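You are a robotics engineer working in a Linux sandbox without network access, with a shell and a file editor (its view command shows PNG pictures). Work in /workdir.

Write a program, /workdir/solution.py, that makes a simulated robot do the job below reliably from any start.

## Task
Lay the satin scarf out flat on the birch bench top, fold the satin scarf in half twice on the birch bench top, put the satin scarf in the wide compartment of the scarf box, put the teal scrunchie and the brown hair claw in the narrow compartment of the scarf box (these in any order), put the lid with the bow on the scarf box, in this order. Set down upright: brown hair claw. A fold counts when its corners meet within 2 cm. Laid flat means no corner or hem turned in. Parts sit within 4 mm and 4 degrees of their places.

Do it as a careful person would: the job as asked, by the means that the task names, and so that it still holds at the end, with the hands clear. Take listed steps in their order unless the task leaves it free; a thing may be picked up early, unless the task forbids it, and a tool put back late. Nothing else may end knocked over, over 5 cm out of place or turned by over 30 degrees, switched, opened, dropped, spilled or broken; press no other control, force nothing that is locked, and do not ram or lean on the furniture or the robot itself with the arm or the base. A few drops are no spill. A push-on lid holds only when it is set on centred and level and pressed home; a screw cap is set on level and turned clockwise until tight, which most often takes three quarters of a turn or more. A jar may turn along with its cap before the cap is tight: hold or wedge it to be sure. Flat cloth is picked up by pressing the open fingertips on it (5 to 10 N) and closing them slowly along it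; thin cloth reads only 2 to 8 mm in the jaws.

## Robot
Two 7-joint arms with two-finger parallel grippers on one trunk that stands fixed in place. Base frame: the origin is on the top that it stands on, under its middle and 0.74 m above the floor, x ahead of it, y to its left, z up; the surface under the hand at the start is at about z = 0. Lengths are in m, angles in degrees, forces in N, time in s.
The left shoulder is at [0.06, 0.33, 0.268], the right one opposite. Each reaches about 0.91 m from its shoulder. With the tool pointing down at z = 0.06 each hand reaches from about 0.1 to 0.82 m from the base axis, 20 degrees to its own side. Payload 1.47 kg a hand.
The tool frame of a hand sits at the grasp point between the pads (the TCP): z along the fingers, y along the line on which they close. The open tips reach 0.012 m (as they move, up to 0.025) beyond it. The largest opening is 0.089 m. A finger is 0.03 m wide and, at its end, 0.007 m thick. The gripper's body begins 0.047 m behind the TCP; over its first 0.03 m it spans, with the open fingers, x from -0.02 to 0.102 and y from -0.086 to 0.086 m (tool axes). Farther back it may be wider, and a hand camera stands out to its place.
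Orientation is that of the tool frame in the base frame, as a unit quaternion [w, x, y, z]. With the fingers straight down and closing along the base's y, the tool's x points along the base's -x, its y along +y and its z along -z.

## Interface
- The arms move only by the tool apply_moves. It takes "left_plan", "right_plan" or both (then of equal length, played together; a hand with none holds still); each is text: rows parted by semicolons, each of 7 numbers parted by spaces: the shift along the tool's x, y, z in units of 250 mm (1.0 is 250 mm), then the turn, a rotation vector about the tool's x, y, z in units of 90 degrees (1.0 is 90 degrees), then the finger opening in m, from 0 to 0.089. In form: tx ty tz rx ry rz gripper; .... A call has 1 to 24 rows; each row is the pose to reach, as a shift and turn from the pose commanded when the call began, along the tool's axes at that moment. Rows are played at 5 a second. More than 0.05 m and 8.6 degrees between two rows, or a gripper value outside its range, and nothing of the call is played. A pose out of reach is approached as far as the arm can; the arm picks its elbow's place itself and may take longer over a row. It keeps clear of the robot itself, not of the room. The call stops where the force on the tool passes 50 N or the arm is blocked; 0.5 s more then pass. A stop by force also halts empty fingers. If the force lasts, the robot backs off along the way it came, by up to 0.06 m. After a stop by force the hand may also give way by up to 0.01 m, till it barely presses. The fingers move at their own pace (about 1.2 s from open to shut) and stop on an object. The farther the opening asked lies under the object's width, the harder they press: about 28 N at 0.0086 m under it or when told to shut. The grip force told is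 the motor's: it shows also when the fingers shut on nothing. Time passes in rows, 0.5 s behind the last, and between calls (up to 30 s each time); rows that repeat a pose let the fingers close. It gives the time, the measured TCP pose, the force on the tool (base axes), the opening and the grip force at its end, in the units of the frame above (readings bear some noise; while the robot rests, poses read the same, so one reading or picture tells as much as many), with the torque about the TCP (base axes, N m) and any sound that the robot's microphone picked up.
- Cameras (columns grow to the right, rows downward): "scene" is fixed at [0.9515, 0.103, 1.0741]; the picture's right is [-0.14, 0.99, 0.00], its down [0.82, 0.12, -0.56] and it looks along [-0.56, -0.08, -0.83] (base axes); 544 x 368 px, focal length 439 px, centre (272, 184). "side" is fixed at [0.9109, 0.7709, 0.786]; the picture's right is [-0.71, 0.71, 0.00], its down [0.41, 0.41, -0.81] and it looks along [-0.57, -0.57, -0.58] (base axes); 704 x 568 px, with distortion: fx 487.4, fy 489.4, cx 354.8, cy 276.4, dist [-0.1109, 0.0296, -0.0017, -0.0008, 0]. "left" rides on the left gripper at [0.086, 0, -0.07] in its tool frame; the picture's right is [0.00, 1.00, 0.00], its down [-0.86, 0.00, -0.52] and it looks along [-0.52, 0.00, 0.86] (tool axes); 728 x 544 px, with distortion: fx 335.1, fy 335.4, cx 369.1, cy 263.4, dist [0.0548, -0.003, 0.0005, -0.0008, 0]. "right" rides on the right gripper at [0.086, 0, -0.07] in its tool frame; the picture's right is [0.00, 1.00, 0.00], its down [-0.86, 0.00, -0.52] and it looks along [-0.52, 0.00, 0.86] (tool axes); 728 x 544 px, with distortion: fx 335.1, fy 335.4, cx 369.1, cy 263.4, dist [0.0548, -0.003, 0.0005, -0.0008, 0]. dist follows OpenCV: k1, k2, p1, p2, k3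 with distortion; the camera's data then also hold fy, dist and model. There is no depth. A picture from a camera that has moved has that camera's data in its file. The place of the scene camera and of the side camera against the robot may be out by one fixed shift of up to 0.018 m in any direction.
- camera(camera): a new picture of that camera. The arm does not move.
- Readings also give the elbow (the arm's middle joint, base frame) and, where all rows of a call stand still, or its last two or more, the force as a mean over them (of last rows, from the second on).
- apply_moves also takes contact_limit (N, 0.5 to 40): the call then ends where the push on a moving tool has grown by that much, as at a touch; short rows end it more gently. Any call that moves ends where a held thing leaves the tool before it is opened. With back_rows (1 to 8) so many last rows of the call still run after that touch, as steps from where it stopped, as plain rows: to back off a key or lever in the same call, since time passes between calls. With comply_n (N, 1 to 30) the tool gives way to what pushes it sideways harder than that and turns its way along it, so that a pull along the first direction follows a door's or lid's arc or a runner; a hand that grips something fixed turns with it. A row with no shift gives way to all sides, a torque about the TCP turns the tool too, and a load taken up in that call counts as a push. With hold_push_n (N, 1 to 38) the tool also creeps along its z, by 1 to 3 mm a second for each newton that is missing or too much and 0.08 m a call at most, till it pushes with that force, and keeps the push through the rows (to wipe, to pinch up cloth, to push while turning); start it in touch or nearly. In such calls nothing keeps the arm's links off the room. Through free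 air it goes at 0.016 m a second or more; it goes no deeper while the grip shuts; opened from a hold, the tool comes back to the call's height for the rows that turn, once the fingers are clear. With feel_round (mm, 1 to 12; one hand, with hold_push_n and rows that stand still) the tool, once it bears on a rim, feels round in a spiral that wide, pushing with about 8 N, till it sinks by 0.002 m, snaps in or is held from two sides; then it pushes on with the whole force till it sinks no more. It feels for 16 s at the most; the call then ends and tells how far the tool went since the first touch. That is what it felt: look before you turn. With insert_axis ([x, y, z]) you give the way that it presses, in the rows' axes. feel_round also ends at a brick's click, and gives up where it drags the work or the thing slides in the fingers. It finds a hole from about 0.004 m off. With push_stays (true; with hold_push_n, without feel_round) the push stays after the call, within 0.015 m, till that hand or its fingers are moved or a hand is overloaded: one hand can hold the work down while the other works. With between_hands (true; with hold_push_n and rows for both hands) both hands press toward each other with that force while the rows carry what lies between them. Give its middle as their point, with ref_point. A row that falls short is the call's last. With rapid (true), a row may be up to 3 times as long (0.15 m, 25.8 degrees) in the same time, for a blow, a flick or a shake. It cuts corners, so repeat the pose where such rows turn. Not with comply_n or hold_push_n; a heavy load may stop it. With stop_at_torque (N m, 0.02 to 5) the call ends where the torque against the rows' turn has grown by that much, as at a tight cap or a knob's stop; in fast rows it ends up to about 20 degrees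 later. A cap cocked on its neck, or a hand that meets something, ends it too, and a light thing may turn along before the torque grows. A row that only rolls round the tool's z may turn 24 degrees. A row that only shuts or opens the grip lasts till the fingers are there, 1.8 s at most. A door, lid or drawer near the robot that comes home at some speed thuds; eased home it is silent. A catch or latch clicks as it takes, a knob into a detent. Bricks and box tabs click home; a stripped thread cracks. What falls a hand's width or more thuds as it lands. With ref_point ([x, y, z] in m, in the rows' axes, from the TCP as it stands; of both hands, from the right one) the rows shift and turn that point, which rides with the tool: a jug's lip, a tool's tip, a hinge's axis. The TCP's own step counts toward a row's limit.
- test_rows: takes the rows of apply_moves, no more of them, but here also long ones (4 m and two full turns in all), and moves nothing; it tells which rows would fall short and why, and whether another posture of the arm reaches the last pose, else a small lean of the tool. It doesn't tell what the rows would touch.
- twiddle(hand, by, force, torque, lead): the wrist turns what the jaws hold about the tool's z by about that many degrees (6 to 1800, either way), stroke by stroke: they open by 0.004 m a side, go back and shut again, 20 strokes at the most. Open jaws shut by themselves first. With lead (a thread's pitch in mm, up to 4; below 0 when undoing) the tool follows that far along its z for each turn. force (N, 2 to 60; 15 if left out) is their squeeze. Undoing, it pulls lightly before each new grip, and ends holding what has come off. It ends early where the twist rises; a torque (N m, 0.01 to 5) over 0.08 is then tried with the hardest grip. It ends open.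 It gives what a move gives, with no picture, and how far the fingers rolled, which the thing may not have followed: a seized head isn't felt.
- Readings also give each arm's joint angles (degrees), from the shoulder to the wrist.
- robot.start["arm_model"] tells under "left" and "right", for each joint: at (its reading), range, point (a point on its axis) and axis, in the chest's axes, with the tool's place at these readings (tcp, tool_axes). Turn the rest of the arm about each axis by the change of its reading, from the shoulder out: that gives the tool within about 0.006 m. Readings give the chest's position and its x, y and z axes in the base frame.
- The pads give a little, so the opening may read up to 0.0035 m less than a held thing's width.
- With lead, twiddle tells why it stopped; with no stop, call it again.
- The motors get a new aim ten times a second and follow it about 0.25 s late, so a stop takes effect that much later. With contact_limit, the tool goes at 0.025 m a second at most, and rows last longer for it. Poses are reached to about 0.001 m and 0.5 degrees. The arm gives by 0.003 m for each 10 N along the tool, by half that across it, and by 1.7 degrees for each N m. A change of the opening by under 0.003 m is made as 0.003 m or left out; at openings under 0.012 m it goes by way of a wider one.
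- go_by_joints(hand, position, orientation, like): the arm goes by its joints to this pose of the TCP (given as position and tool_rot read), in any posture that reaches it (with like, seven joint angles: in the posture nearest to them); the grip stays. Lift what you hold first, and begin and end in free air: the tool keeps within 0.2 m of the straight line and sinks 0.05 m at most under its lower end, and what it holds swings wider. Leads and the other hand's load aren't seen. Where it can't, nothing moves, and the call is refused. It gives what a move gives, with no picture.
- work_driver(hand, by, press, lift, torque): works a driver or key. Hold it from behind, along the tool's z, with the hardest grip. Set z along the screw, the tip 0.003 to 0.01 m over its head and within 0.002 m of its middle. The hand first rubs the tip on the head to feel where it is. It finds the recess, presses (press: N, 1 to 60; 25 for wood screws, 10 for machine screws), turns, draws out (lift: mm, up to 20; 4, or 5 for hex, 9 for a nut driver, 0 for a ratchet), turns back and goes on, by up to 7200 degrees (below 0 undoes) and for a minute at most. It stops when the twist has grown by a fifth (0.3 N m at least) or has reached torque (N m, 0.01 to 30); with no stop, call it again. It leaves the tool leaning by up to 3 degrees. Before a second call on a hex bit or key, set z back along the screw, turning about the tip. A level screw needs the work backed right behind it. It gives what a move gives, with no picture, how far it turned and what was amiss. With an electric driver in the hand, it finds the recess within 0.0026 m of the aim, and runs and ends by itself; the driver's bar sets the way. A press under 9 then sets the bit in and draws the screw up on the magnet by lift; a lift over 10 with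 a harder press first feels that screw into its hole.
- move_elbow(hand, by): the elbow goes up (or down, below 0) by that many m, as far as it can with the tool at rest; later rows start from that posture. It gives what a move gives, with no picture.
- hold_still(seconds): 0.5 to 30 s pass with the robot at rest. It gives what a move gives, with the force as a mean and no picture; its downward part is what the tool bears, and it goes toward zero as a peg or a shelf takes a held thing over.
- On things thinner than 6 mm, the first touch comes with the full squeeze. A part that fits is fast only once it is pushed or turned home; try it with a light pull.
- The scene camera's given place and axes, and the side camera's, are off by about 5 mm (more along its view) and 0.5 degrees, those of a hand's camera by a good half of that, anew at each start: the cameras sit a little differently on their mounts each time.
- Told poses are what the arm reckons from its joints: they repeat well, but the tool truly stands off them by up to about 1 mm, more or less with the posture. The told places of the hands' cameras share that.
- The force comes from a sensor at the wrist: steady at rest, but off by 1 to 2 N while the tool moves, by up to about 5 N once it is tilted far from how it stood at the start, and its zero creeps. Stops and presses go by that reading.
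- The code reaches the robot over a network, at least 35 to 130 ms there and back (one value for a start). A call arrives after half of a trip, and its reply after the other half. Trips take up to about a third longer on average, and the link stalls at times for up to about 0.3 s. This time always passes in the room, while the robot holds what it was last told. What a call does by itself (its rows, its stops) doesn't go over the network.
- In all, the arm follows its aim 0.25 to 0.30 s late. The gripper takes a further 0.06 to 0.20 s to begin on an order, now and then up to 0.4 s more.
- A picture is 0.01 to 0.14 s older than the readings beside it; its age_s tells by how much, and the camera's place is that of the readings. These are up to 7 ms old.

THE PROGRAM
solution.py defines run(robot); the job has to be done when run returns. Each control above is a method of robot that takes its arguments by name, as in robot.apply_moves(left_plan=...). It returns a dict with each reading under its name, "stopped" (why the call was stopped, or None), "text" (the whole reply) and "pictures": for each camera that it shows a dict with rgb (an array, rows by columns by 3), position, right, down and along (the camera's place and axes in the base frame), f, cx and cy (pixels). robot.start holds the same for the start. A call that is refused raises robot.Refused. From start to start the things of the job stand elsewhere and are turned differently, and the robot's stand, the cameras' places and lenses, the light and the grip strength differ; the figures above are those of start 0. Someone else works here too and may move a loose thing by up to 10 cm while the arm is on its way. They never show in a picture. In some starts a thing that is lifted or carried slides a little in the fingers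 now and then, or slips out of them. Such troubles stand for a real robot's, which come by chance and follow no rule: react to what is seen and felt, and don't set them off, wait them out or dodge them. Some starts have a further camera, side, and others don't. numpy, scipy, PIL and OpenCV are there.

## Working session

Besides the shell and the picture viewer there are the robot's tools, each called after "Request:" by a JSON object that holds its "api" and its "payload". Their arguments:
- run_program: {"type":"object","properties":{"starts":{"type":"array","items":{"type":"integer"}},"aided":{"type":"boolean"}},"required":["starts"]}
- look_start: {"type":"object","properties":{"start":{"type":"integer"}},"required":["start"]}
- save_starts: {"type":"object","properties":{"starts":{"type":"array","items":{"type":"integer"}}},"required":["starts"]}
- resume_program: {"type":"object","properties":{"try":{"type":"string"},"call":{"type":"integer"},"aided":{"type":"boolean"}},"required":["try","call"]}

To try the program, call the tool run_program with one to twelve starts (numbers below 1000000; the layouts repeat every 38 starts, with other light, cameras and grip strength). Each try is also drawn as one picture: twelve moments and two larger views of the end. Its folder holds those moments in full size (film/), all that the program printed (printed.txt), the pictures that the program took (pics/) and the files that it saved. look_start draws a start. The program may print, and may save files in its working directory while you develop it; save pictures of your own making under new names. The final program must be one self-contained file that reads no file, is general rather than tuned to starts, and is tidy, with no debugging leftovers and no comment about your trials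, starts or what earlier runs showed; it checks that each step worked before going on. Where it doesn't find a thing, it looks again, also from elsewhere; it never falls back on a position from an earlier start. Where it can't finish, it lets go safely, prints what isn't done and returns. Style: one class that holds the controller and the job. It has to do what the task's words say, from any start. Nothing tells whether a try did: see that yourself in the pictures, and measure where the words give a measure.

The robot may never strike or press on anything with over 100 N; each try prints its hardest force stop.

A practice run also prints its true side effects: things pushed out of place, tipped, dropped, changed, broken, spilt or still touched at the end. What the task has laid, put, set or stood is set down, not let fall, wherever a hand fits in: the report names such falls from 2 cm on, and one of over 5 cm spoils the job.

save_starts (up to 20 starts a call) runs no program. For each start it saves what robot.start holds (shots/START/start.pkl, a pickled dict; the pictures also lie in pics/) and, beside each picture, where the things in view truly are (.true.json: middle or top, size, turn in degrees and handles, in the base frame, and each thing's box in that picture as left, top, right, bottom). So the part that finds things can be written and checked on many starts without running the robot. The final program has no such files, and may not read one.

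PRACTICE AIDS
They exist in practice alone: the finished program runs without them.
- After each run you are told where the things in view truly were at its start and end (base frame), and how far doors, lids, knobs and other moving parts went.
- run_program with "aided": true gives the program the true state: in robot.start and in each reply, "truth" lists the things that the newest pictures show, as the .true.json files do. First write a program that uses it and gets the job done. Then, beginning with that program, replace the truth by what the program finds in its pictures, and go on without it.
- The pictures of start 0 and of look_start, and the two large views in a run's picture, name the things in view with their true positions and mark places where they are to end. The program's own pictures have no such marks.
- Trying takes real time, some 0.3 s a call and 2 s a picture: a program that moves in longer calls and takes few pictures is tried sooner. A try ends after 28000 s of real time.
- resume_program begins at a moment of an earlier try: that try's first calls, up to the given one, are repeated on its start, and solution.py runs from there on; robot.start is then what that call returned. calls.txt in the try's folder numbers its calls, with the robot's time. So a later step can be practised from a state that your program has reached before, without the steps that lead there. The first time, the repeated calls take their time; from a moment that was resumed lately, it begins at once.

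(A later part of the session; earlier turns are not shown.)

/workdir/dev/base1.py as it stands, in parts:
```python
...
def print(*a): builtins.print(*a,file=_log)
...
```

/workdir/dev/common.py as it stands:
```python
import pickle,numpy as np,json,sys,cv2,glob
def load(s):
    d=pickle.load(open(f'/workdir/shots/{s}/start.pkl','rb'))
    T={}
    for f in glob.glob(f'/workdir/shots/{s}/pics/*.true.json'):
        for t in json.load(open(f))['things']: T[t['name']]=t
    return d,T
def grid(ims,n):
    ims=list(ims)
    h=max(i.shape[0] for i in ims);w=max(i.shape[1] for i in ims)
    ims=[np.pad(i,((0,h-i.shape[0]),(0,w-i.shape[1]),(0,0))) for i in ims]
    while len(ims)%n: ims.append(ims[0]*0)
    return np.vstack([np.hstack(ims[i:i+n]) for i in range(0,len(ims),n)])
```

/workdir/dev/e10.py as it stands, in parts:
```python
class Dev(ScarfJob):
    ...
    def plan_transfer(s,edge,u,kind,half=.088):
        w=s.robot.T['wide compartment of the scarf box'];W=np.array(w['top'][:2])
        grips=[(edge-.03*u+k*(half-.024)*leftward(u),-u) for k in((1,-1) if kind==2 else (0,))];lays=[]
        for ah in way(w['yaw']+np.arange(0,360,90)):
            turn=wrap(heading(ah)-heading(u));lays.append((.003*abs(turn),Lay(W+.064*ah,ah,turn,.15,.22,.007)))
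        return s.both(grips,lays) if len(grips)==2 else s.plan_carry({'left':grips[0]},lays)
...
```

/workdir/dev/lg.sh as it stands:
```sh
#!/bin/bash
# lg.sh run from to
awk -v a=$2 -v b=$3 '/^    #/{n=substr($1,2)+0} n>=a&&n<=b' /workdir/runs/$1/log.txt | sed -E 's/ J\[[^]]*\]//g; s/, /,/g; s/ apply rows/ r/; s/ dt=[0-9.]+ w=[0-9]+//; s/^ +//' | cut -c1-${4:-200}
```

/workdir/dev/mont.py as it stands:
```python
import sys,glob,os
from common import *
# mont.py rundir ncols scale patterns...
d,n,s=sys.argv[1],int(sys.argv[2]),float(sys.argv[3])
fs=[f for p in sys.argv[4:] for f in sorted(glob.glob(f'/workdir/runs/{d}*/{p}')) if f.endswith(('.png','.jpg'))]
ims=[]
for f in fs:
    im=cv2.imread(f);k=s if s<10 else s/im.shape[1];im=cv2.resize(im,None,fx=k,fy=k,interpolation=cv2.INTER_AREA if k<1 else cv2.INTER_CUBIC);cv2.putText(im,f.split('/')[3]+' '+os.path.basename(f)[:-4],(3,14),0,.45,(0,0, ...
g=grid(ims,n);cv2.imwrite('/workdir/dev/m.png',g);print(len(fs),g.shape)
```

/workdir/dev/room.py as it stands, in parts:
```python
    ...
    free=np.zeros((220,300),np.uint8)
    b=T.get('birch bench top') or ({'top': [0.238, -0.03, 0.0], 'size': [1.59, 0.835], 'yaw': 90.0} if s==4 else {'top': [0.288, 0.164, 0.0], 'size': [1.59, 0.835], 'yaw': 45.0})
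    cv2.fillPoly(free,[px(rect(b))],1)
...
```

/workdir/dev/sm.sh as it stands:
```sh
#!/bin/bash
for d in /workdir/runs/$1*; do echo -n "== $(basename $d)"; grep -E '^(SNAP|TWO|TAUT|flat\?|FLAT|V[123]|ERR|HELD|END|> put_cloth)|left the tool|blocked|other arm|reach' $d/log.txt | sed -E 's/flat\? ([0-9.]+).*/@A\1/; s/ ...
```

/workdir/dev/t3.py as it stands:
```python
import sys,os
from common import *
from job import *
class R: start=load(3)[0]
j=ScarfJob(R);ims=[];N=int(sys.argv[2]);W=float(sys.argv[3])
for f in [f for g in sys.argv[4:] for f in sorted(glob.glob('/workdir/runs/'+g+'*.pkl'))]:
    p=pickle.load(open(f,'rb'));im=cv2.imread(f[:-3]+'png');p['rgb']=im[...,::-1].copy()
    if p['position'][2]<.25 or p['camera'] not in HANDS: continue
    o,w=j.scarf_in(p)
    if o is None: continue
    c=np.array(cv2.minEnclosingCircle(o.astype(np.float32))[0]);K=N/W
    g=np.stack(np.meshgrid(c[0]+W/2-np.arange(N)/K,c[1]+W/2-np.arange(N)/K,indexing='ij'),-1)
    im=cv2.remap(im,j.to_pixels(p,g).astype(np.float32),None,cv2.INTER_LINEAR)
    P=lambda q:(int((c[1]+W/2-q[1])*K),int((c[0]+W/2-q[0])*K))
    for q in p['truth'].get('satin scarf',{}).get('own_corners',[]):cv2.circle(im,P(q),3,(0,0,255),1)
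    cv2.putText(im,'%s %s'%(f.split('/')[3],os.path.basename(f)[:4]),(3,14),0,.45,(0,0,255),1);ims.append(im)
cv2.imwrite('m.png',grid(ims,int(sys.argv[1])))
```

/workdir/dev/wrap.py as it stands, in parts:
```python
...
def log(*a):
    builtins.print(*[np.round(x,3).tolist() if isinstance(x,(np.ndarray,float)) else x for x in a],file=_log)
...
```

```bash
cd /workdir/dev; for s in 3 32 15 9 11 6; do echo; echo "== $s"; grep -E '^(TWO|TAUT|flat\?|FLAT|HELD|END|> put_cloth|ERR)|left the tool|blocked|other arm|reach|^[a-zA-Z.]*(Error|Unfinished)' ../runs/017_start$s/log.txt | sed -E 's/flat\? ([0-9.]+).*/@A\1/; s/.*stopped in row ([0-9]+) \((.).*left the tool.*/LOST\2/; s/.*out of reach.*/REACH/; s/> put_cloth_down/PUT/; s/TWO //; s/ sides.*//; s/0\.([0-9])/.\1/g' | tr '\n' ' ' | sed 's/@/\n /g; s/, /,/g'; done; for s in 3 10; do grep -B2 HELD ../runs/017_start$s/log.txt | grep -oE 'rows (8|9|1[0-9]) .*dt=[0-9.]+' | sed 's/.*dt=//' | tr '\n' ' '; echo; done; grep -h -B1 -E '!.*(passes|passed|50 N|force on the tool [^c])' ../runs/017_start{3,18}/log.txt | cut -c1-250
```

```text
== 3

 A.298 0 88 (5.1,3,.057) (1.7,0,.059) HELD 2.9/7 4.0/9 TAUT .228 
 A.723 180 -17 (.6,1,.0) (.0,2,.002) HELD 2.4/6 1.9/4 
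 A.972 FLAT t= 98.3 HELD 1.9/28 1.6/28 ERR1 [.025,.336,.005,.344,.348,.333] 
 A.506 180 -1 (1.9,1,.001) (.3,2,.003) HELD 1.9/28 1.9/8 
 A.475 180 7 (4.4,0,.006) (.9,2,.003) LOSTl HELD 2.9/10 1.9/8 TAUT .248 
 A.486 180 -5 (3.3,1,.006) (.8,2,.005) HELD 1.9/10 2.4/3 TAUT .271 
 A.475 0 5 (1.9,3,.101) (.8,1,.161) HELD 2.9/4 1.6/28 
 A.509 180 -3 (3.5,1,.001) (.0,2,.002) HELD 1.0/23 1.9/28 
 A.983 FLAT t= 337.2 HELD 1.9/10 1.9/8 ERR1 [.345,.001,.346,.033,.346,.345] END t=373 wall=2219 
== 32

 A.3 0 80 (2.3,3,.004) (4.5,0,.067) HELD 2.9/5 2.6/11 TAUT .229 
 A.737 180 0 (.7,1,.006) (.0,2,.005) HELD 1.9/5 1.3/2 PUT #28 
 A.604 180 -62 (6.6,0,.141) (.6,3,.002) HELD 1.9/5 1.9/28 
 A.782 0 60 (1.7,3,.003) (.5,0,.003) HELD 1.9/4 1.9/4 
 A1.016 FLAT t= 165.2 HELD 1.9/5 1.9/28 REACH REACH REACH ERR1 [.009,.351,.032,.342,.356,.336] 
 A.513 180 1 (.4,0,.165) (.3,2,.156) HELD 3.2/7 1.9/3 
 A.541 0 -4 (1.2,3,.004) (2.5,0,.002) HELD 2.6/5 1.6/28 
 A.531 180 1 (1.3,0,.147) (3.2,2,.146) HELD 2.9/6 1.6/28 
 A.549 -90 -99 (1.4,3,.003) (2.0,0,.003) HELD 1.6/28 1.6/28 
 A.544 -90 -170 (2.0,1,.16) (4.2,2,.139) HELD 2.9/14 1.9/3 
 A.582 180 78 (.7,3,.003) (.2,0,.004) HELD 1.9/28 1.6/28 
 A.998 FLAT t= 424.9 HELD 1.9/10 1.9/7 ERR1 [.007,.347,.009,.348,.347,.348] HELD 3.5/6 3.5/10 ERR2 [.008,.029,.01,.034,.026,.035] END t=483 wall=2641 
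== 15

 A.349 0 35 (.5,3,.001) (8.9,1,.064) HELD 1.9/24 2.5/25 TAUT .274 
 A.46 -90 -89 (1.5,3,.006) (3.3,1,.107) HELD 1.5/24 1.9/6 
 A.56 180 34 (.0,2,.008) (1.4,3,.002) HELD 1.9/3 1.9/24 
 A.957 -90 -93 (.1,0,.006) (.0,1,.006) HELD 1.9/2 1.9/7 
 A.988 FLAT t= 17.8 HELD 1.9/5 1.9/23 ERR1 [.344,.02,.339,.008,.334,.349] HELD 2.5/23 3.7/7 ERR2 [.027,.011,.012,.007,.017,.021] HELD 3.7/8 ERR3 [.023,.053,.046,.008,.041,.026] END t=258 wall=1595 
== 9

 A.3 180 5 (.0,2,.005) (4.7,3,.059) HELD 3.2/4 2.4/3 TAUT .174 
 A.582 180 84 (.0,1,.003) (3.5,2,.005) HELD 2.0/4 2.0/11 
 A.984 FLAT t= 89.2 HELD 2.4/2 2.0/5 ERR1 [.008,.336,.014,.352,.341,.348] END t=122 wall=726 
== 11

 A.331 180 -91 (1.8,3,.003) (.6,0,.057) HELD 2.0/4 3.2/3 TAUT .249 
 A.951 0 7 (.0,1,.005) (.0,2,.003) HELD 1.5/24 1.5/24 
 A1.045 FLAT t= 92.2 HELD 2.0/3 2.5/3 REACH REACH ERR1 [.204,.191,.161,.154,.233,.061] 
 A.32 0 -22 (2.0,2,.084) (8.8,1,.054) HELD 3.5/5 2.7/3 TAUT .177 
 A.491 180 -61 (.5,3,.059) (4.1,2,.079) HELD 8.8/19 2.0/24 
 A.771 0 2 (1.4,1,.003) (.6,0,.003) HELD 2.0/24 2.0/2 
 A1.021 FLAT t= 253.3 HELD 2.0/24 .0/19 ERR1 [.348,.35,.334,.346,.497,.478] END t=271 wall=1666 
== 6

 A.325 180 27 (.0,2,.002) (2.3,3,.003) HELD 1.6/28 2.1/28 TAUT .167 
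 A.772 0 0 (.1,0,.003) (.6,1,.003) HELD 2.1/28 2.1/5 
 A.994 FLAT t= 85.1 HELD 2.1/3 2.1/5 ERR1 [.346,.049,.342,.007,.347,.342] 
 A.502 180 1 (2.5,1,.114) (.5,0,.165) HELD 3.1/4 1.6/28 
 A.518 0 -3 (3.0,3,.003) (2.2,2,.004) LOSTr HELD 2.1/28 2.1/4 
 A.501 180 -3 (2.3,2,.137) (3.4,0,.147) HELD 2.9/5 1.6/28 
 A.469 0 0 (1.1,0,.003) (2.8,2,.003) HELD 3.1/3 1.6/28 
 A.488 180 -8 (3.0,2,.101) (.8,0,.135) HELD 2.3/10 2.1/4 
 A.514 180 1 (1.6,2,.155) (1.6,0,.154) HELD 2.9/3 2.3/3 
 A.559 0 -12 (.3,3,.003) (.7,2,.005) HELD 2.1/28 2.3/3 
 A.533 0 0 (.9,3,.003) (4.3,2,.003) HELD 1.6/28 2.1/28 
 A.557 180 28 (.5,2,.103) (2.7,0,.067) HELD 2.9/6 1.6/28 
 A.689 0 74 (3.3,0,.069) (.7,3,.003) HELD 2.1/28 2.1/5 TAUT .245 
 A.777 END t=432 wall=2559 7.6 8.1 2.4 7.8 
3.0 3.0 2.5 3.0 2.6 
    #90 apply rows 13  t=182 dt=3.0 w=17 |l [0.267, 0.09, 0.025] F[0.5, -1.2, 6.8] gap 0.0127/1.5 J[-28, -2, 78, 157, 4, 26, 80]
   ! 90 stops so far: 1, the hardest at 68 N / stopped in row 11 (left hand): the force on the tool passed its limit at 68 N (the readings are from after the stop); the commanded pose is now the measured one
--
    #72 apply rows 9  t=137 dt=1.4 w=14 |l [0.278, 0.055, 0.026] F[-0.1, -0.2, 4.0] gap 0.0184/0.1 J[-18, 9, 66, 152, -20, 24, 153] |r [0.269, -0.077, 0.026] F[-0.7, 0.1, 4.6] gap 0.0218/0.1 J[24, 0, 25, 157, 1, 22, 141]
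   ! 72 stops so far: 1, the hardest at 50 N / stopped in row 5 (right hand): the force on the tool passed its limit at 50 N (the readings are from after the stop); the commanded pose is now the measured one
    #73 apply rows 1  t=143 dt=5.7 w=40 |l [0.277, 0.055, 0.026] F[0.2, -0.6, 4.1] gap 0.0027/12.9 J[-18, 9, 66, 152, -20, 24, 153] |r [0.269, -0.077, 0.026] F[0.4, 0.2, 3.3] gap 0.0027/5.4 J[24, 0, 25, 157, 2, 22, 140]
   ! 73 stops so far: 1, the hardest at 50 N
    #74 apply rows 2  t=144 dt=1.2 w=12 |l [0.277, 0.055, 0.038] F[0.5, -0.3, -0.2] gap 0.0024/12.7 J[-26, 3, 76, 153, -8, 26, 144] |r [0.268, -0.078, 0.039] F[-0.1, 0.2, -0.1] gap 0.0024/4.3 J[25, -3, 25, 157, 5, 25, 138]
   ! 74 stops so far: 1, the hardest at 50 N
--
    #75 apply rows 3  t=146 dt=1.2 w=11 |l [0.321, 0.057, 0.066] F[0.4, -2.2, -0.1] gap 0.0024/12.2 J[-32, 1, 78, 147, -1, 32, 134] |r [0.313, -0.082, 0.065] F[-0.1, 2.3, 0.3] gap 0.0024/4.6 J[22, -3, 22, 152, 3, 31, 133]
   ! 75 stops so far: 1, the hardest at 50 N
--
    #78 apply rows 15  t=150 dt=4.1 w=35 |l [0.569, 0.045, 0.034] F[0.3, -0.5, -0.2] gap 0.0024/12.3 J[0, 60, 42, 68, -26, 81, 128] |r [0.574, -0.089, 0.033] F[0.1, 0.1, 1.1] gap 0.0027/5.5 J[13, 49, 11, 75, 0, 75, 114]
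   ! 78 stops so far: 1, the hardest at 50 N
--
    #81 apply rows 7  t=152 dt=2.3 w=17 |l [0.624, 0.044, 0.041] F[0.4, -0.5, -0.4] gap 0.0364/0.0 J[13, 75, 37, 31, -26, 98, 120] |r [0.63, -0.091, 0.04] F[-0.1, 0.6, 0.1] gap 0.0364/0.1 J[15, 63, 10, 49, 0, 88, 113]
   ! 81 stops so far: 1, the hardest at 50 N
    #82 apply rows 2  t=153 dt=1.3 w=2 |l [0.622, 0.043, 0.091] F[0.3, -0.4, 0.0] gap 0.0364/0.1 J[17, 74, 32, 23, -20, 104, 118] |r [0.629, -0.091, 0.09] F[0.2, 0.3, 0.1] gap 0.0364/0.1 J[15, 60, 10, 46, 0, 93, 113]
   ! 82 stops so far: 1, the hardest at 50 N
--
    #85 apply rows 8 {'rapid': True} t=155 dt=1.6 w=2 |l [0.622, 0.044, 0.09] F[0.4, -0.5, -0.2] gap 0.0364/0.0 J[17, 74, 32, 23, -20, 105, 118] |r [0.63, -0.09, 0.108] F[-0.1, 0.2, -0.3] gap 0.0877/0.1 J[15, 60, 9, 43, 0, 96, 114]
   ! 85 left hand out of reach, approached as far as the arm can: row 1 (row 1: the arm is stretched; short by 0.019 m and 0.0 degrees) / stops so far: 1, the hardest at 50 N
    #86 apply rows 8 {'rapid': True} t=158 dt=2.9 w=3 |l [0.403, 0.491, 0.196] F[1.1, -0.4, 0.2] gap 0.0364/0.0 J[-31, -15, 5, 138, 1, 57, -26] |r [0.405, -0.492, 0.196] F[-0.4, 0.0, 0.1] gap 0.0877/0.0 J[-26, -14, 1, 137, 0, 57, -25]
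   ! 86 stops so far: 1, the hardest at 50 N
    #87 apply rows 8 {'rapid': True} t=161 dt=3.1 w=4 |l [0.404, 0.49, 0.196] F[0.7, -0.4, -0.4] gap 0.0364/0.0 J[-31, -15, 5, 138, 1, 57, -26] |r [0.382, 0.002, 0.494] F[-0.4, 0.0, 0.5] gap 0.0877/0.1 J[-7, 5, 70, 72, -26, 105, 85]
   ! 87 stops so far: 1, the hardest at 50 N
--
    #89 apply rows 8 {'rapid': True} t=164 dt=3.2 w=3 |l [0.446, -0.021, 0.113] F[0.5, -0.3, -0.3] gap 0.0425/0.1 J[7, 21, 37, 113, -17, 49, -37] |r [0.406, -0.49, 0.197] F[-0.1, 0.1, 0.2] gap 0.0877/0.0 J[-23, -15, -1, 138, 0, 56, -24]
   ! 89 stops so far: 1, the hardest at 50 N
    #90 apply rows 2  t=166 dt=1.9 w=3 |l [0.446, -0.021, 0.043] F[0.7, -0.1, -0.4] gap 0.0425/0.0 J[11, 29, 32, 115, -24, 41, -32]
   ! 90 stops so far: 1, the hardest at 50 N
    #91 apply rows 4 {'contact_limit': 16} t=167 dt=1.4 w=5 |l [0.446, -0.022, 0.026] F[0.7, 0.0, 0.5] gap 0.0425/0.0 J[12, 32, 31, 115, -25, 39, -31]
   ! 91 stops so far: 1, the hardest at 50 N
    #92 apply rows 1  t=168 dt=0.9 w=5 |l [0.447, -0.022, 0.025] F[0.4, 0.4, 4.8] gap 0.0425/0.5 J[12, 32, 31, 115, -26, 39, -31]
   ! 92 stops so far: 1, the hardest at 50 N
    #93 apply rows 1  t=169 dt=0.8 w=5 |l [0.448, -0.023, 0.024] F[1.4, 0.2, 7.0] gap 0.0432/1.8 J[12, 32, 30, 115, -26, 38, -31]
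   ! 93 stops so far: 1, the hardest at 50 N
    #94 apply rows 1  t=170 dt=0.9 w=5 |l [0.448, -0.023, 0.024] F[1.8, -0.2, 8.4] gap 0.0432/1.0 J[12, 32, 30, 115, -26, 38, -31]
   ! 94 stops so far: 1, the hardest at 50 N
    #95 apply rows 1  t=171 dt=1.4 w=8 |l [0.448, -0.023, 0.024] F[0.7, 0.8, 10.1] gap 0.0425/1.9 J[12, 32, 31, 115, -26, 39, -31]
   ! 95 stops so far: 1, the hardest at 50 N
    #96 apply rows 10  t=174 dt=2.6 w=24 |l [0.468, -0.026, 0.026] F[-1.2, 0.1, 12.8] gap 0.0027/27.3 J[12, 34, 30, 111, -26, 40, -33]
   ! 96 stops so far: 1, the hardest at 50 N
    #97 apply rows 2  t=175 dt=1.1 w=9 |l [0.466, -0.023, 0.032] F[0.5, -0.1, -0.6] gap 0.0027/27.4 J[12, 33, 31, 111, -25, 41, -34]
   ! 97 stops so far: 1, the hardest at 50 N
--
    #98 apply rows 14  t=178 dt=3.5 w=27 |l [0.659, 0.223, 0.246] F[0.6, -0.3, -0.5] gap 0.0027/27.7 J[-10, 30, 28, 76, -13, 76, -76]
   ! 98 stops so far: 1, the hardest at 50 N
    #99 apply rows 11  t=181 dt=2.8 w=34 |l [0.448, 0.236, 0.04] F[1.0, -0.1, -0.5] gap 0.0027/27.5 J[-19, 9, 32, 143, -9, 29, -73]
   ! 99 stops so far: 1, the hardest at 50 N
    #100 apply rows 7  t=183 dt=2.1 w=14 |l [0.433, 0.237, 0.125] F[0.5, -0.4, -0.5] gap 0.0235/0.2 J[-19, -8, 33, 143, 7, 44, -85]
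   ! 100 stops so far: 1, the hardest at 50 N
    #101 apply rows 3 {'rapid': True} t=186 dt=2.1 w=3 |l [0.476, 0.292, 0.284] F[0.7, -0.2, -0.5] gap 0.0881/0.1 J[-22, -11, 15, 120, 23, 74, -104] |r [0.405, -0.492, 0.197] F[0.1, 0.1, 0.1] gap 0.0877/0.0 J[-23, -15, -1, 138, 0, 56, -24]
   ! 101 stops so far: 1, the hardest at 50 N
```

```bash
cd /workdir/dev; python3 t3.py 9 210 0.5 '017_start6/p' '017_start11/p' '017_start3/p' '017_start32/p' '017_start15/p'
```

```text
(no output)
```

View /workdir/dev/m.png

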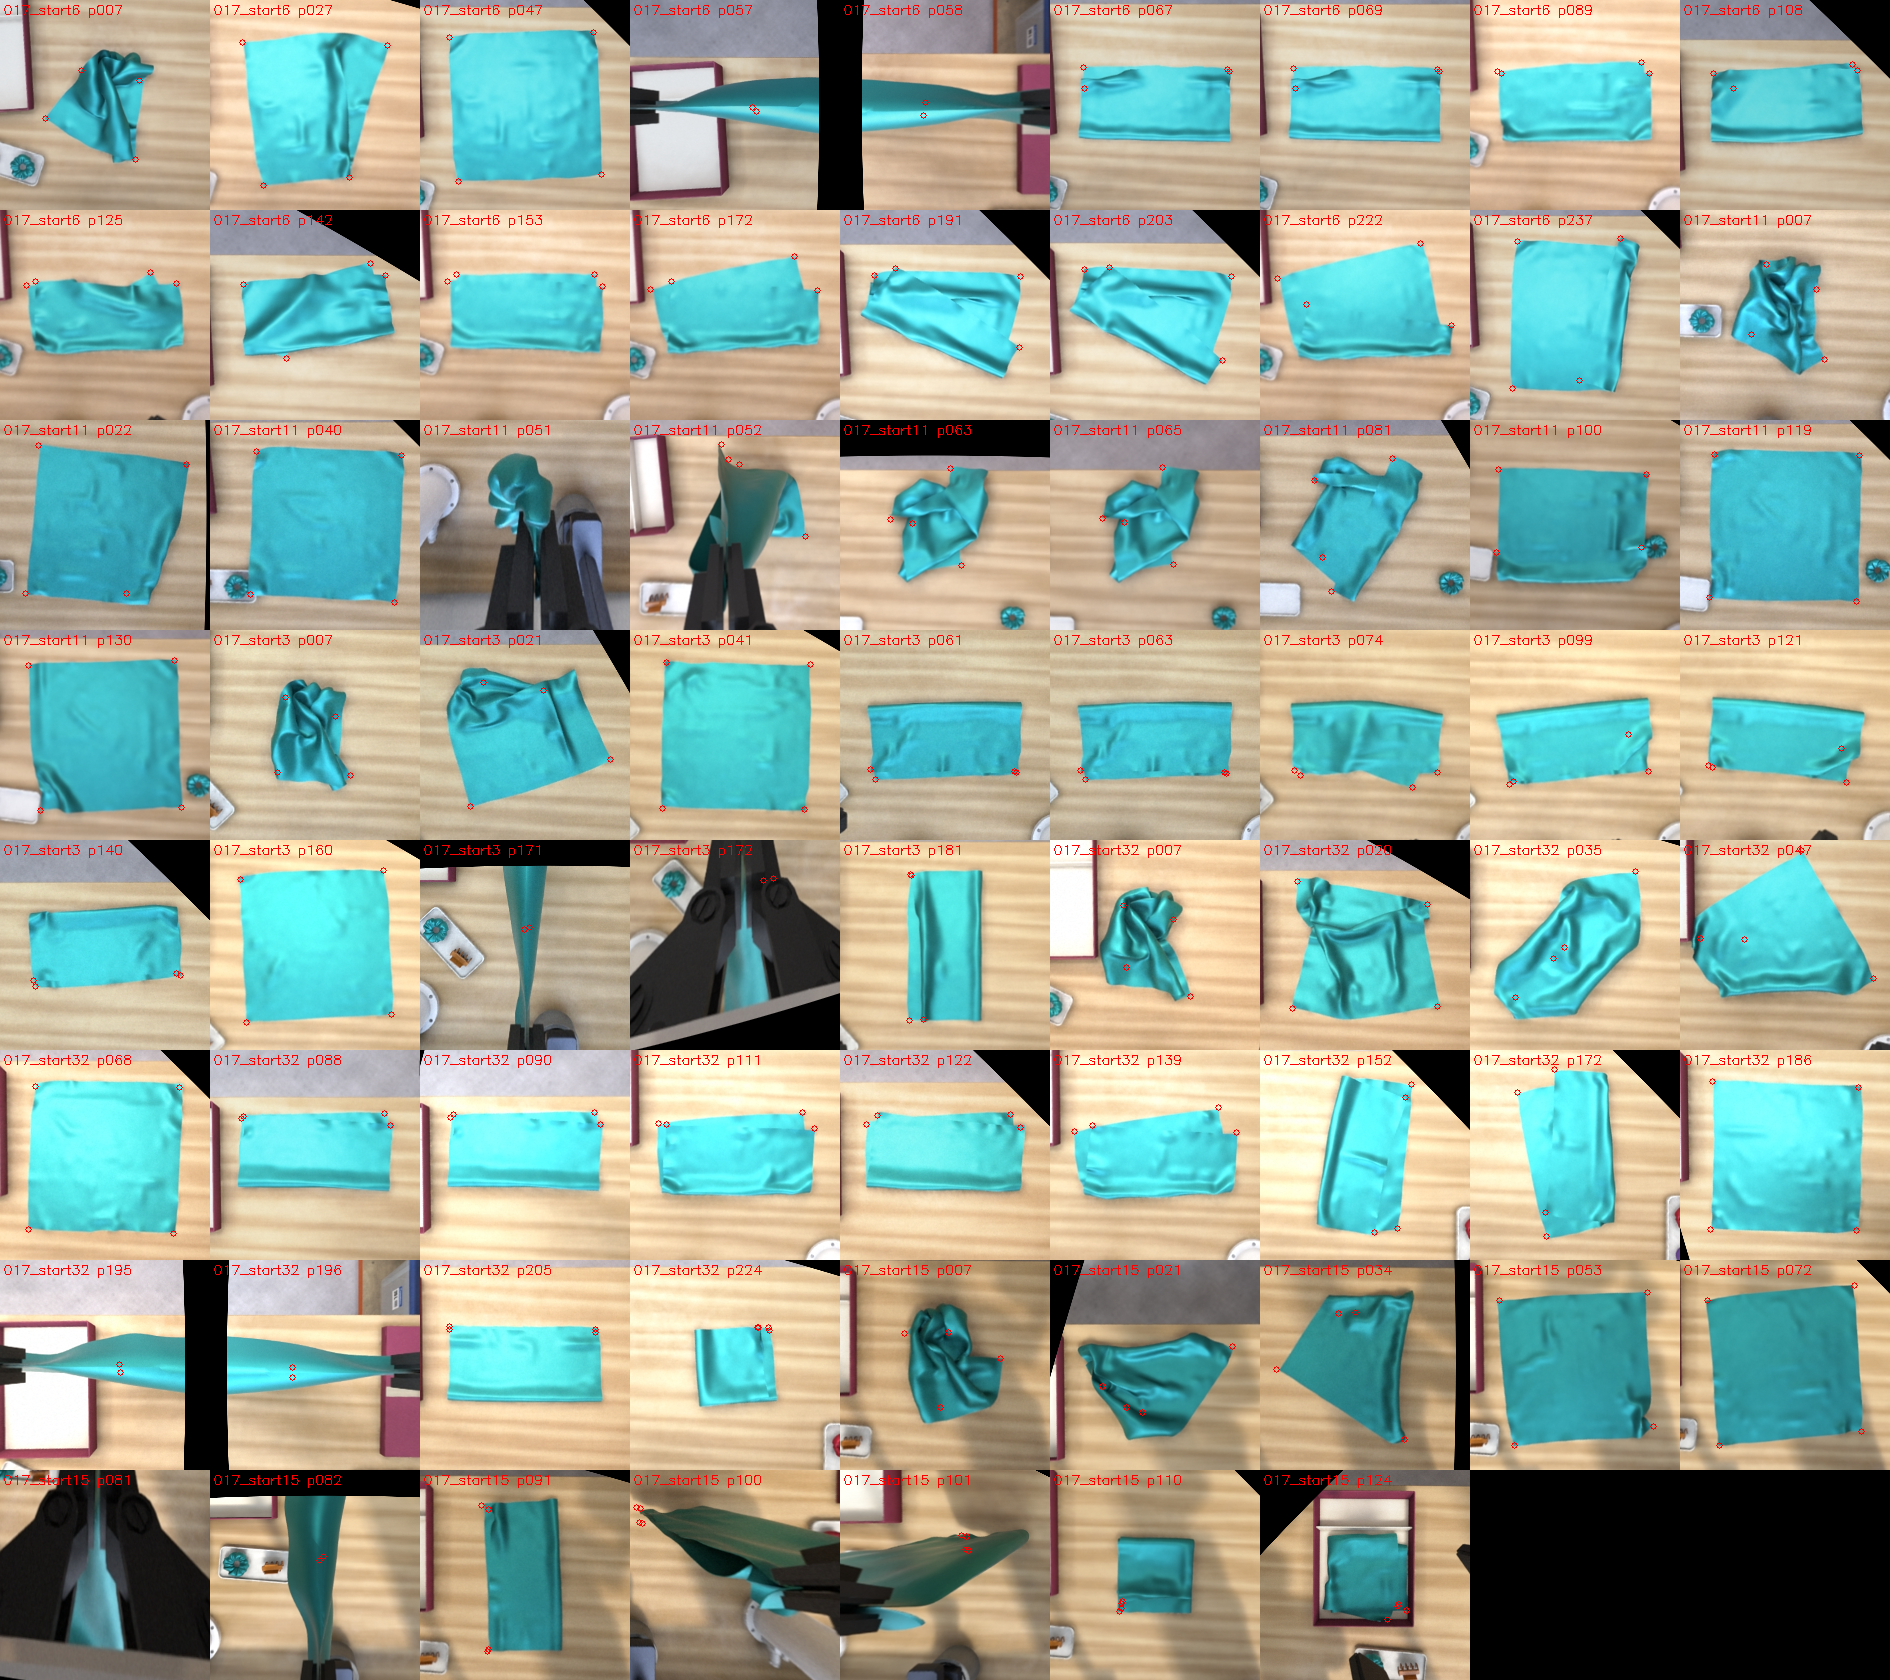

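```bash
cd /workdir/dev; grep -B1 -E 'passed its limit' ../runs/0*/log.txt | grep -v '^--' | sed -E 's/..\/runs\///; s/.log.txt//; s/\(the readings.*//; s/, /,/g; s/ +/ /g' | cut -c1-230; ./lg.sh 017_start18 67 72 150|grep -v '^!'; python3 mont.py 017_start35 4 480 'p07[0-9]_*.png' 'p10[0-4]_*.png' 'p09[5-9]_*.png'; grep -E '^(SNAP|  pic)' ../runs/017_start35/log.txt | cut -c1-18 | tr '\n' ' '
```

```text
009_start53- #40 apply rows 16 t=127 dt=4.2 w=36 |l [0.549,0.023,0.049] F[-1.1,-0.3,1.8] gap 0.0023/7.5 J[-6,42,44,101,-37,50,21]
009_start53: ! 40 the left wrist leant on something,up to 7 N / stops so far: 1,the hardest at 50 N / stopped in row 16 (left hand): the force on the tool passed its limit at 50 N 
009_start53- #78 apply rows 18 t=261 dt=4.3 w=26 |l [0.278,0.016,0.063] F[-1.0,1.2,6.8] gap 0.002/24.5 J[-79,0,134,149,-2,26,83] |r [0.273,-0.263,0.047] F[-1.0,0.2,-0.5] gap 0.002/24.9 J[44,-23,-33,170,-20,39,35]
009_start53: ! 78 stops so far: 2,the hardest at 56 N / stopped in row 18 (left hand): the force on the tool passed its limit at 56 N 
017_start18- #72 apply rows 9 t=137 dt=1.4 w=14 |l [0.278,0.055,0.026] F[-0.1,-0.2,4.0] gap 0.0184/0.1 J[-18,9,66,152,-20,24,153] |r [0.269,-0.077,0.026] F[-0.7,0.1,4.6] gap 0.0218/0.1 J[24,0,25,157,1,22,141]
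017_start18: ! 72 stops so far: 1,the hardest at 50 N / stopped in row 5 (right hand): the force on the tool passed its limit at 50 N 
017_start3- #90 apply rows 13 t=182 dt=3.0 w=17 |l [0.267,0.09,0.025] F[0.5,-1.2,6.8] gap 0.0127/1.5 J[-28,-2,78,157,4,26,80]
017_start3: ! 90 stops so far: 1,the hardest at 68 N / stopped in row 11 (left hand): the force on the tool passed its limit at 68 N 
#67 r 4 {'contact_limit': 18} t=132 |l [0.276,0.056,0.024] F[0.0,0.0,11.0] gap 0.0411/1.0 |r [0.266,-0.079,0.025] F[0.1,0.3,6.0] gap 0.0415/0.7
#68 r 1  t=133 |l [0.276,0.056,0.024] F[0.1,0.2,11.0] gap 0.0411/1.3 |r [0.267,-0.078,0.024] F[0.8,-0.3,8.4] gap 0.0422/1.5
#69 r 1  t=134 |l [0.277,0.056,0.024] F[-1.4,1.5,15.8] gap 0.0415/3.1 |r [0.267,-0.078,0.024] F[0.2,-1.5,12.0] gap 0.0422/1.5
#70 r 1  t=135 |l [0.277,0.056,0.024] F[-1.4,1.7,15.9] gap 0.0415/3.1 |r [0.267,-0.078,0.024] F[-0.5,-2.9,15.6] gap 0.0425/2.3
#71 r 1  t=136 |l [0.276,0.056,0.024] F[0.0,0.8,11.8] gap 0.0411/2.0 |r [0.267,-0.078,0.024] F[-0.7,-3.0,15.9] gap 0.0425/2.7
#72 r 9  t=137 |l [0.278,0.055,0.026] F[-0.1,-0.2,4.0] gap 0.0184/0.1 |r [0.269,-0.077,0.026] F[-0.7,0.1,4.6] gap 0.0218/0.1
10 (1077, 1920, 3)
  pic 7 left [[0.4   pic 20 right [[0   pic 42 left [[0.   pic 60 right [[0 SNAP flat [-340 0    pic 70 left [[0.   pic 71 right [[0 SNAP lift [-281 2    pic 73 left [[0.   pic 74 right [[0 SNAP end [-56 2 -5   pic 77 left [[0.   pic 78 right [[0 SNAP free [3 3 1 2   pic 80 left [[0. SNAP flat [-351 -3   pic 86 left [[0.   pic 87 right [[0 SNAP miss [-332 -3   pic 90 left [[0. SNAP flat [-347 -3   pic 98 left [[0.   pic 99 right [[0 SNAP lift [-287 -2   pic 101 left [[0   pic 102 right [[ SNAP end [-59 -63    pic 105 left [[0   pic 106 right [[ SNAP free [-3 -10    pic 108 left [[0 SNAP before [0 -7    pic 121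 left [[0 SNAP boxed [-4 -22 
```

View /workdir/dev/m.png

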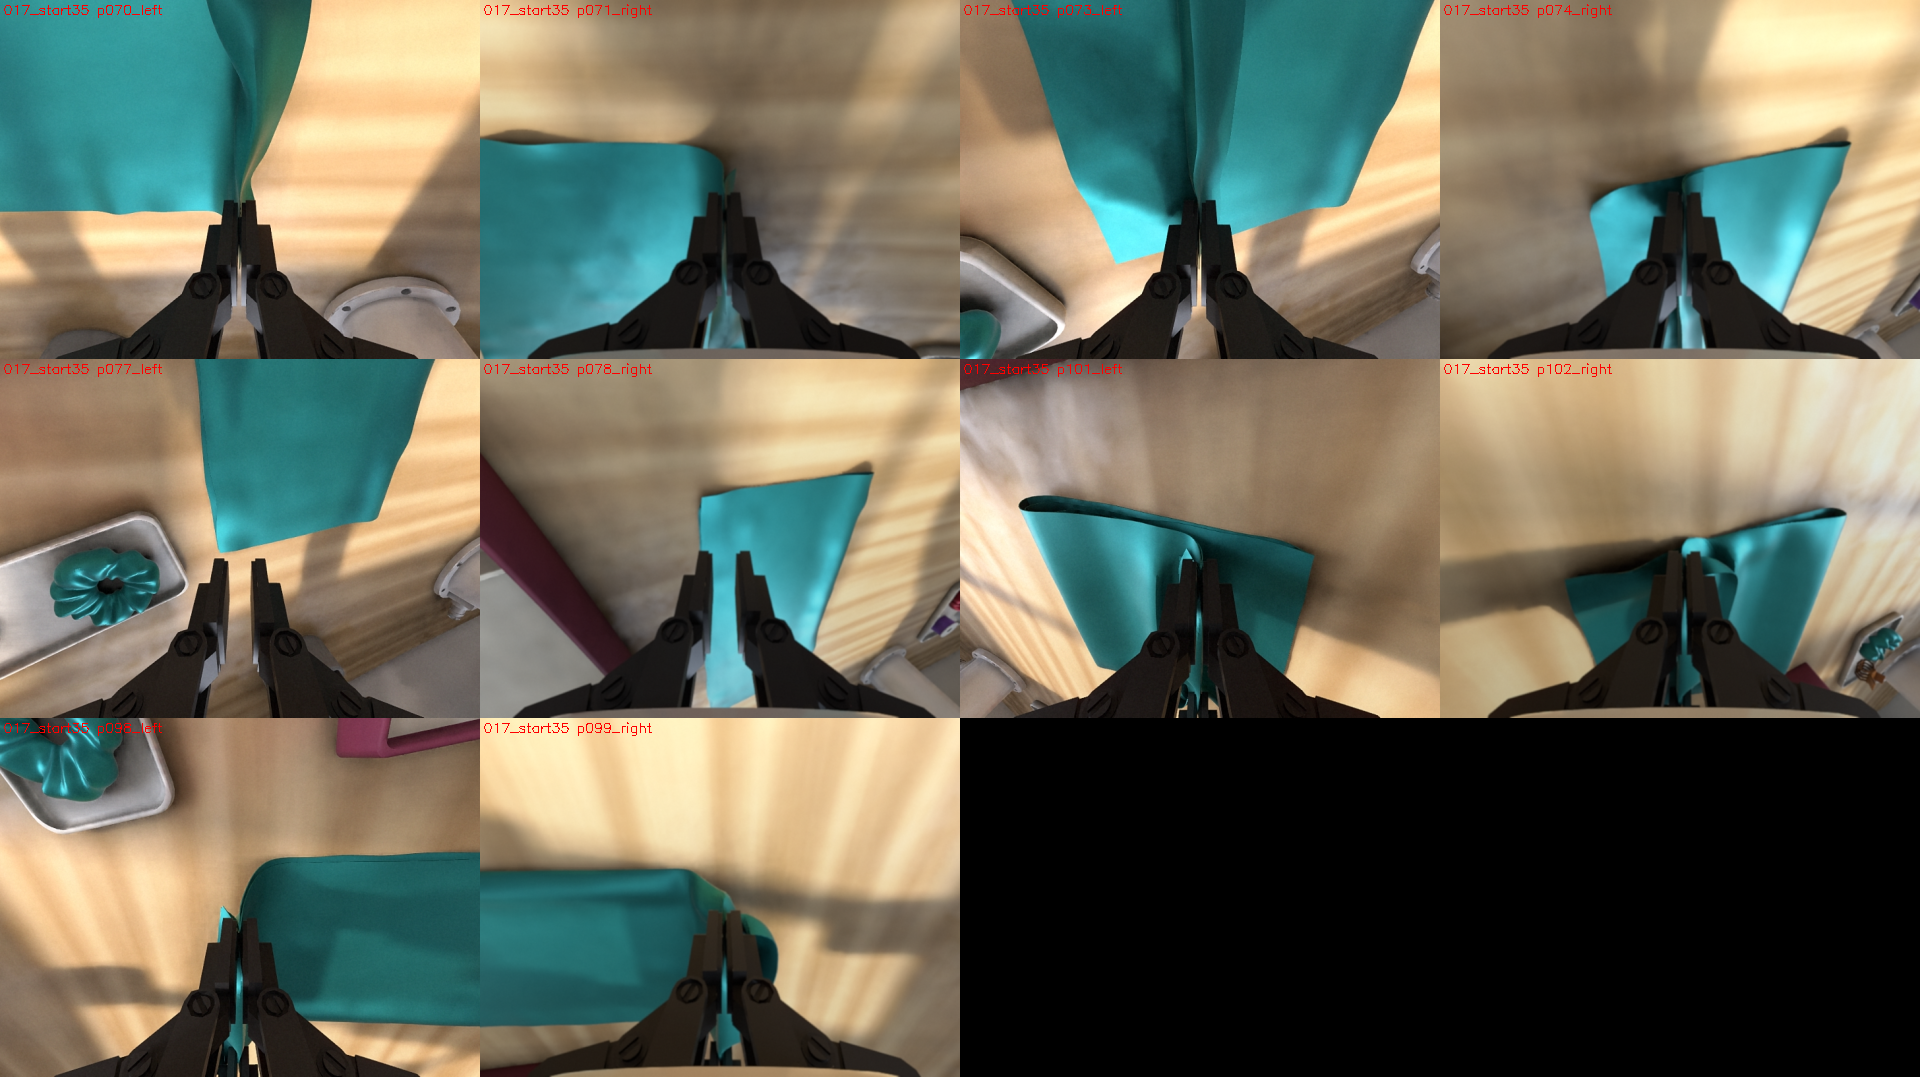

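```bash
cd /workdir/dev; grep -E '^    #(86|87|88|89|90|91|92) ' ../runs/017_start3/log.txt | sed -E 's/, /,/g' | cut -c1-220; grep -E '^    #(66|67|71|72) ' ../runs/017_start18/log.txt | sed -E 's/, /,/g; s/\|l.*\|r//' | cut -c1-220; python3 - <<'E'
import re,glob,numpy as np
n=0;out=[]
for f in sorted(glob.glob('/workdir/runs/0*/log.txt')):
    prev={}
    for l in open(f):
        if not l.startswith('    #'):continue
        rows=int(re.search(r'rows (\d+)',l)[1]) if 'rows' in l else 0
        for h,p,F,g,J in re.findall(r'\|([lr]) (\[.*?\]) F(\[.*?\]) gap ([\d.]+)/\S+ J(\[.*?\])',l):
            p,F,J=eval(p),eval(F),np.array(eval(J))
            if h in prev and rows>5 and prev[h][0][2]<.029 and p[2]<.029 and prev[h][1][2]>3:
                n+=1
                if abs(J[1])<5: out.append((f.split('/')[3].replace('_start','/'),int(J[1]),int(J[0]-prev[h][2][0]),'shift' if np.hypot(p[0]-prev[h][0][0],p[1]-prev[h][0][1])>.005 else ''))
            prev[h]=(p,F,J)
print(n,out)
E
```

```text
    #86 apply rows 1  t=176 dt=0.8 w=3 |l [0.269,0.087,0.023] F[-0.4,0.4,2.9] gap 0.0583/0.1 J[-24,-2,75,159,5,21,79]
    #87 apply rows 1  t=177 dt=1.6 w=7 |l [0.268,0.087,0.021] F[-0.5,-0.1,0.0] gap 0.0672/1.3 J[-25,-1,75,159,4,20,80]
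    #88 apply rows 1  t=178 dt=0.8 w=5 |l [0.271,0.084,0.022] F[-1.5,0.8,12.7] gap 0.0595/4.2 J[-26,0,76,159,0,20,83]
    #89 apply rows 1  t=179 dt=0.9 w=5 |l [0.269,0.085,0.022] F[0.1,-0.4,6.4] gap 0.0588/1.4 J[-26,-1,76,159,4,20,80]
    #90 apply rows 13  t=182 dt=3.0 w=17 |l [0.267,0.09,0.025] F[0.5,-1.2,6.8] gap 0.0127/1.5 J[-28,-2,78,157,4,26,80]
    #91 apply rows 1  t=187 dt=5.6 w=28 |l [0.268,0.089,0.026] F[-0.1,0.9,11.4] gap 0.0029/10.8 J[-27,-3,78,158,7,25,78]
    #92 apply rows 2  t=188 dt=1.0 w=6 |l [0.265,0.092,0.038] F[-0.3,-0.3,-0.3] gap 0.0029/10.2 J[-17,-10,71,157,19,29,69]
    #66 apply rows 2  t=130 dt=2.1 w=5  [0.264,-0.08,0.042] F[-0.2,0.1,0.2] gap 0.0411/0.1 J[26,-5,25,159,5,25,138]
    #67 apply rows 4 {'contact_limit': 18} t=132 dt=2.1 w=16  [0.266,-0.079,0.025] F[0.1,0.3,6.0] gap 0.0415/0.7 J[25,0,25,159,1,20,142]
    #71 apply rows 1  t=136 dt=0.9 w=6  [0.267,-0.078,0.024] F[-0.7,-3.0,15.9] gap 0.0425/2.7 J[24,0,25,158,0,21,142]
    #72 apply rows 9  t=137 dt=1.4 w=14  [0.269,-0.077,0.026] F[-0.7,0.1,4.6] gap 0.0218/0.1 J[24,0,25,157,1,22,141]
293 [('010/103', 1, 0, ''), ('010/104', 3, 0, ''), ('010/104', 3, 1, ''), ('010/108', 2, 1, ''), ('010/108', 4, 0, ''), ('010/79', -1, 0, ''), ('010/86', 0, 0, ''), ('010/87', 0, 0, ''), ('010/94', 1, 0, ''), ('010/94', 0, 0, ''), ('010/94', 0, 0, ''), ('017/10', 0, 0, ''), ('017/10', 0, -1, ''), ('017/11', -2, 0, ''), ('017/18', 0, 0, ''), ('017/19', 1, -2, 'shift'), ('017/27', 1, 0, ''), ('017/28', 2, 0, ''), ('017/28', 2, 0, ''), ('017/28', 2, 0, 'shift'), ('017/3', -1, 0, ''), ('017/3', 3, 0, ''), ('017/3', 3, 0, ''), ('017/3', -4, 0, ''), ('017/3', -2, -2, 'shift'), ('017/3', 0, 0, ''), ('017/3', -4, 0, ''), ('017/32', 2, 0, ''), ('017/32', -2, 0, ''), ('017/35', -4, -19, 'shift'), ('017/6', -1, 1, ''),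 ('017/6', -4, 0, ''), ('017/6', 1, 0, ''), ('017/6', 2, 1, ''), ('017/6', -2, 0, ''), ('017/6', -2, 0, ''), ('017/6', 1, 0, ''), ('017/6', 1, 0, ''), ('017/6', 0, 0, '')]
```

```bash
cd /workdir/dev; cat > map.py <<'E'
from common import *
ims=[]
for s in map(int,sys.argv[1:]):
    d,T=load(s);im=np.full((300,380,3),255,np.uint8);P=lambda q:np.int32(np.stack([190-np.asarray(q)[...,1]*220,210-np.asarray(q)[...,0]*220],-1))
    for n,t in T.items():
        if 'size' in t and 'yaw' in t and 'compartment' not in n or 'narrow' in n:
            c=np.array(t.get('centre',t.get('top'))[:2]);a=np.radians(t['yaw']);u=np.array([np.cos(a),np.sin(a)]);v=np.array([-u[1],u[0]])
            if t.get('centre',t.get('top'))[2]<-.05:continue
            cv2.polylines(im,[P([c+i*u*t['size'][0]/2+j*v*t['size'][1]/2 for i,j in((1,1),(-1,1),(-1,-1),(1,-1))])],True,(0,0,255) if 'lid' in n else (255,0,0) if 'box' in n else (0,0,0))
        elif 'corners' in t: cv2.polylines(im,[P(np.array(t['corners']))],True,(160,160,0))
    for b in((.06,.33),(.06,-.33),(0,0)):
        cv2.circle(im,P(b).tolist(),14,(90,90,90),-1)
        if b[1]:cv2.circle(im,P(b).tolist(),int(.725*220),(200,200,200),1)
    cv2.putText(im,'%d %s %s'%(s,T['birch bench top']['top'][:2],T['birch bench top']['yaw']),(3,12),0,.4,(0,0,0));ims.append(im)
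cv2.imwrite('m.png',grid(ims,4))
E
python3 map.py 12 14 17 21 22 23 24 26 34 36 0 5 7 8 16 1
```

```text
Traceback (most recent call last):
  File "/workdir/dev/map.py", line 14, in <module>
    cv2.putText(im,'%d %s %s'%(s,T['birch bench top']['top'][:2],T['birch bench top']['yaw']),(3,12),0,.4,(0,0,0));ims.append(im)
                                 ~^^^^^^^^^^^^^^^^^^^
KeyError: 'birch bench top'
```

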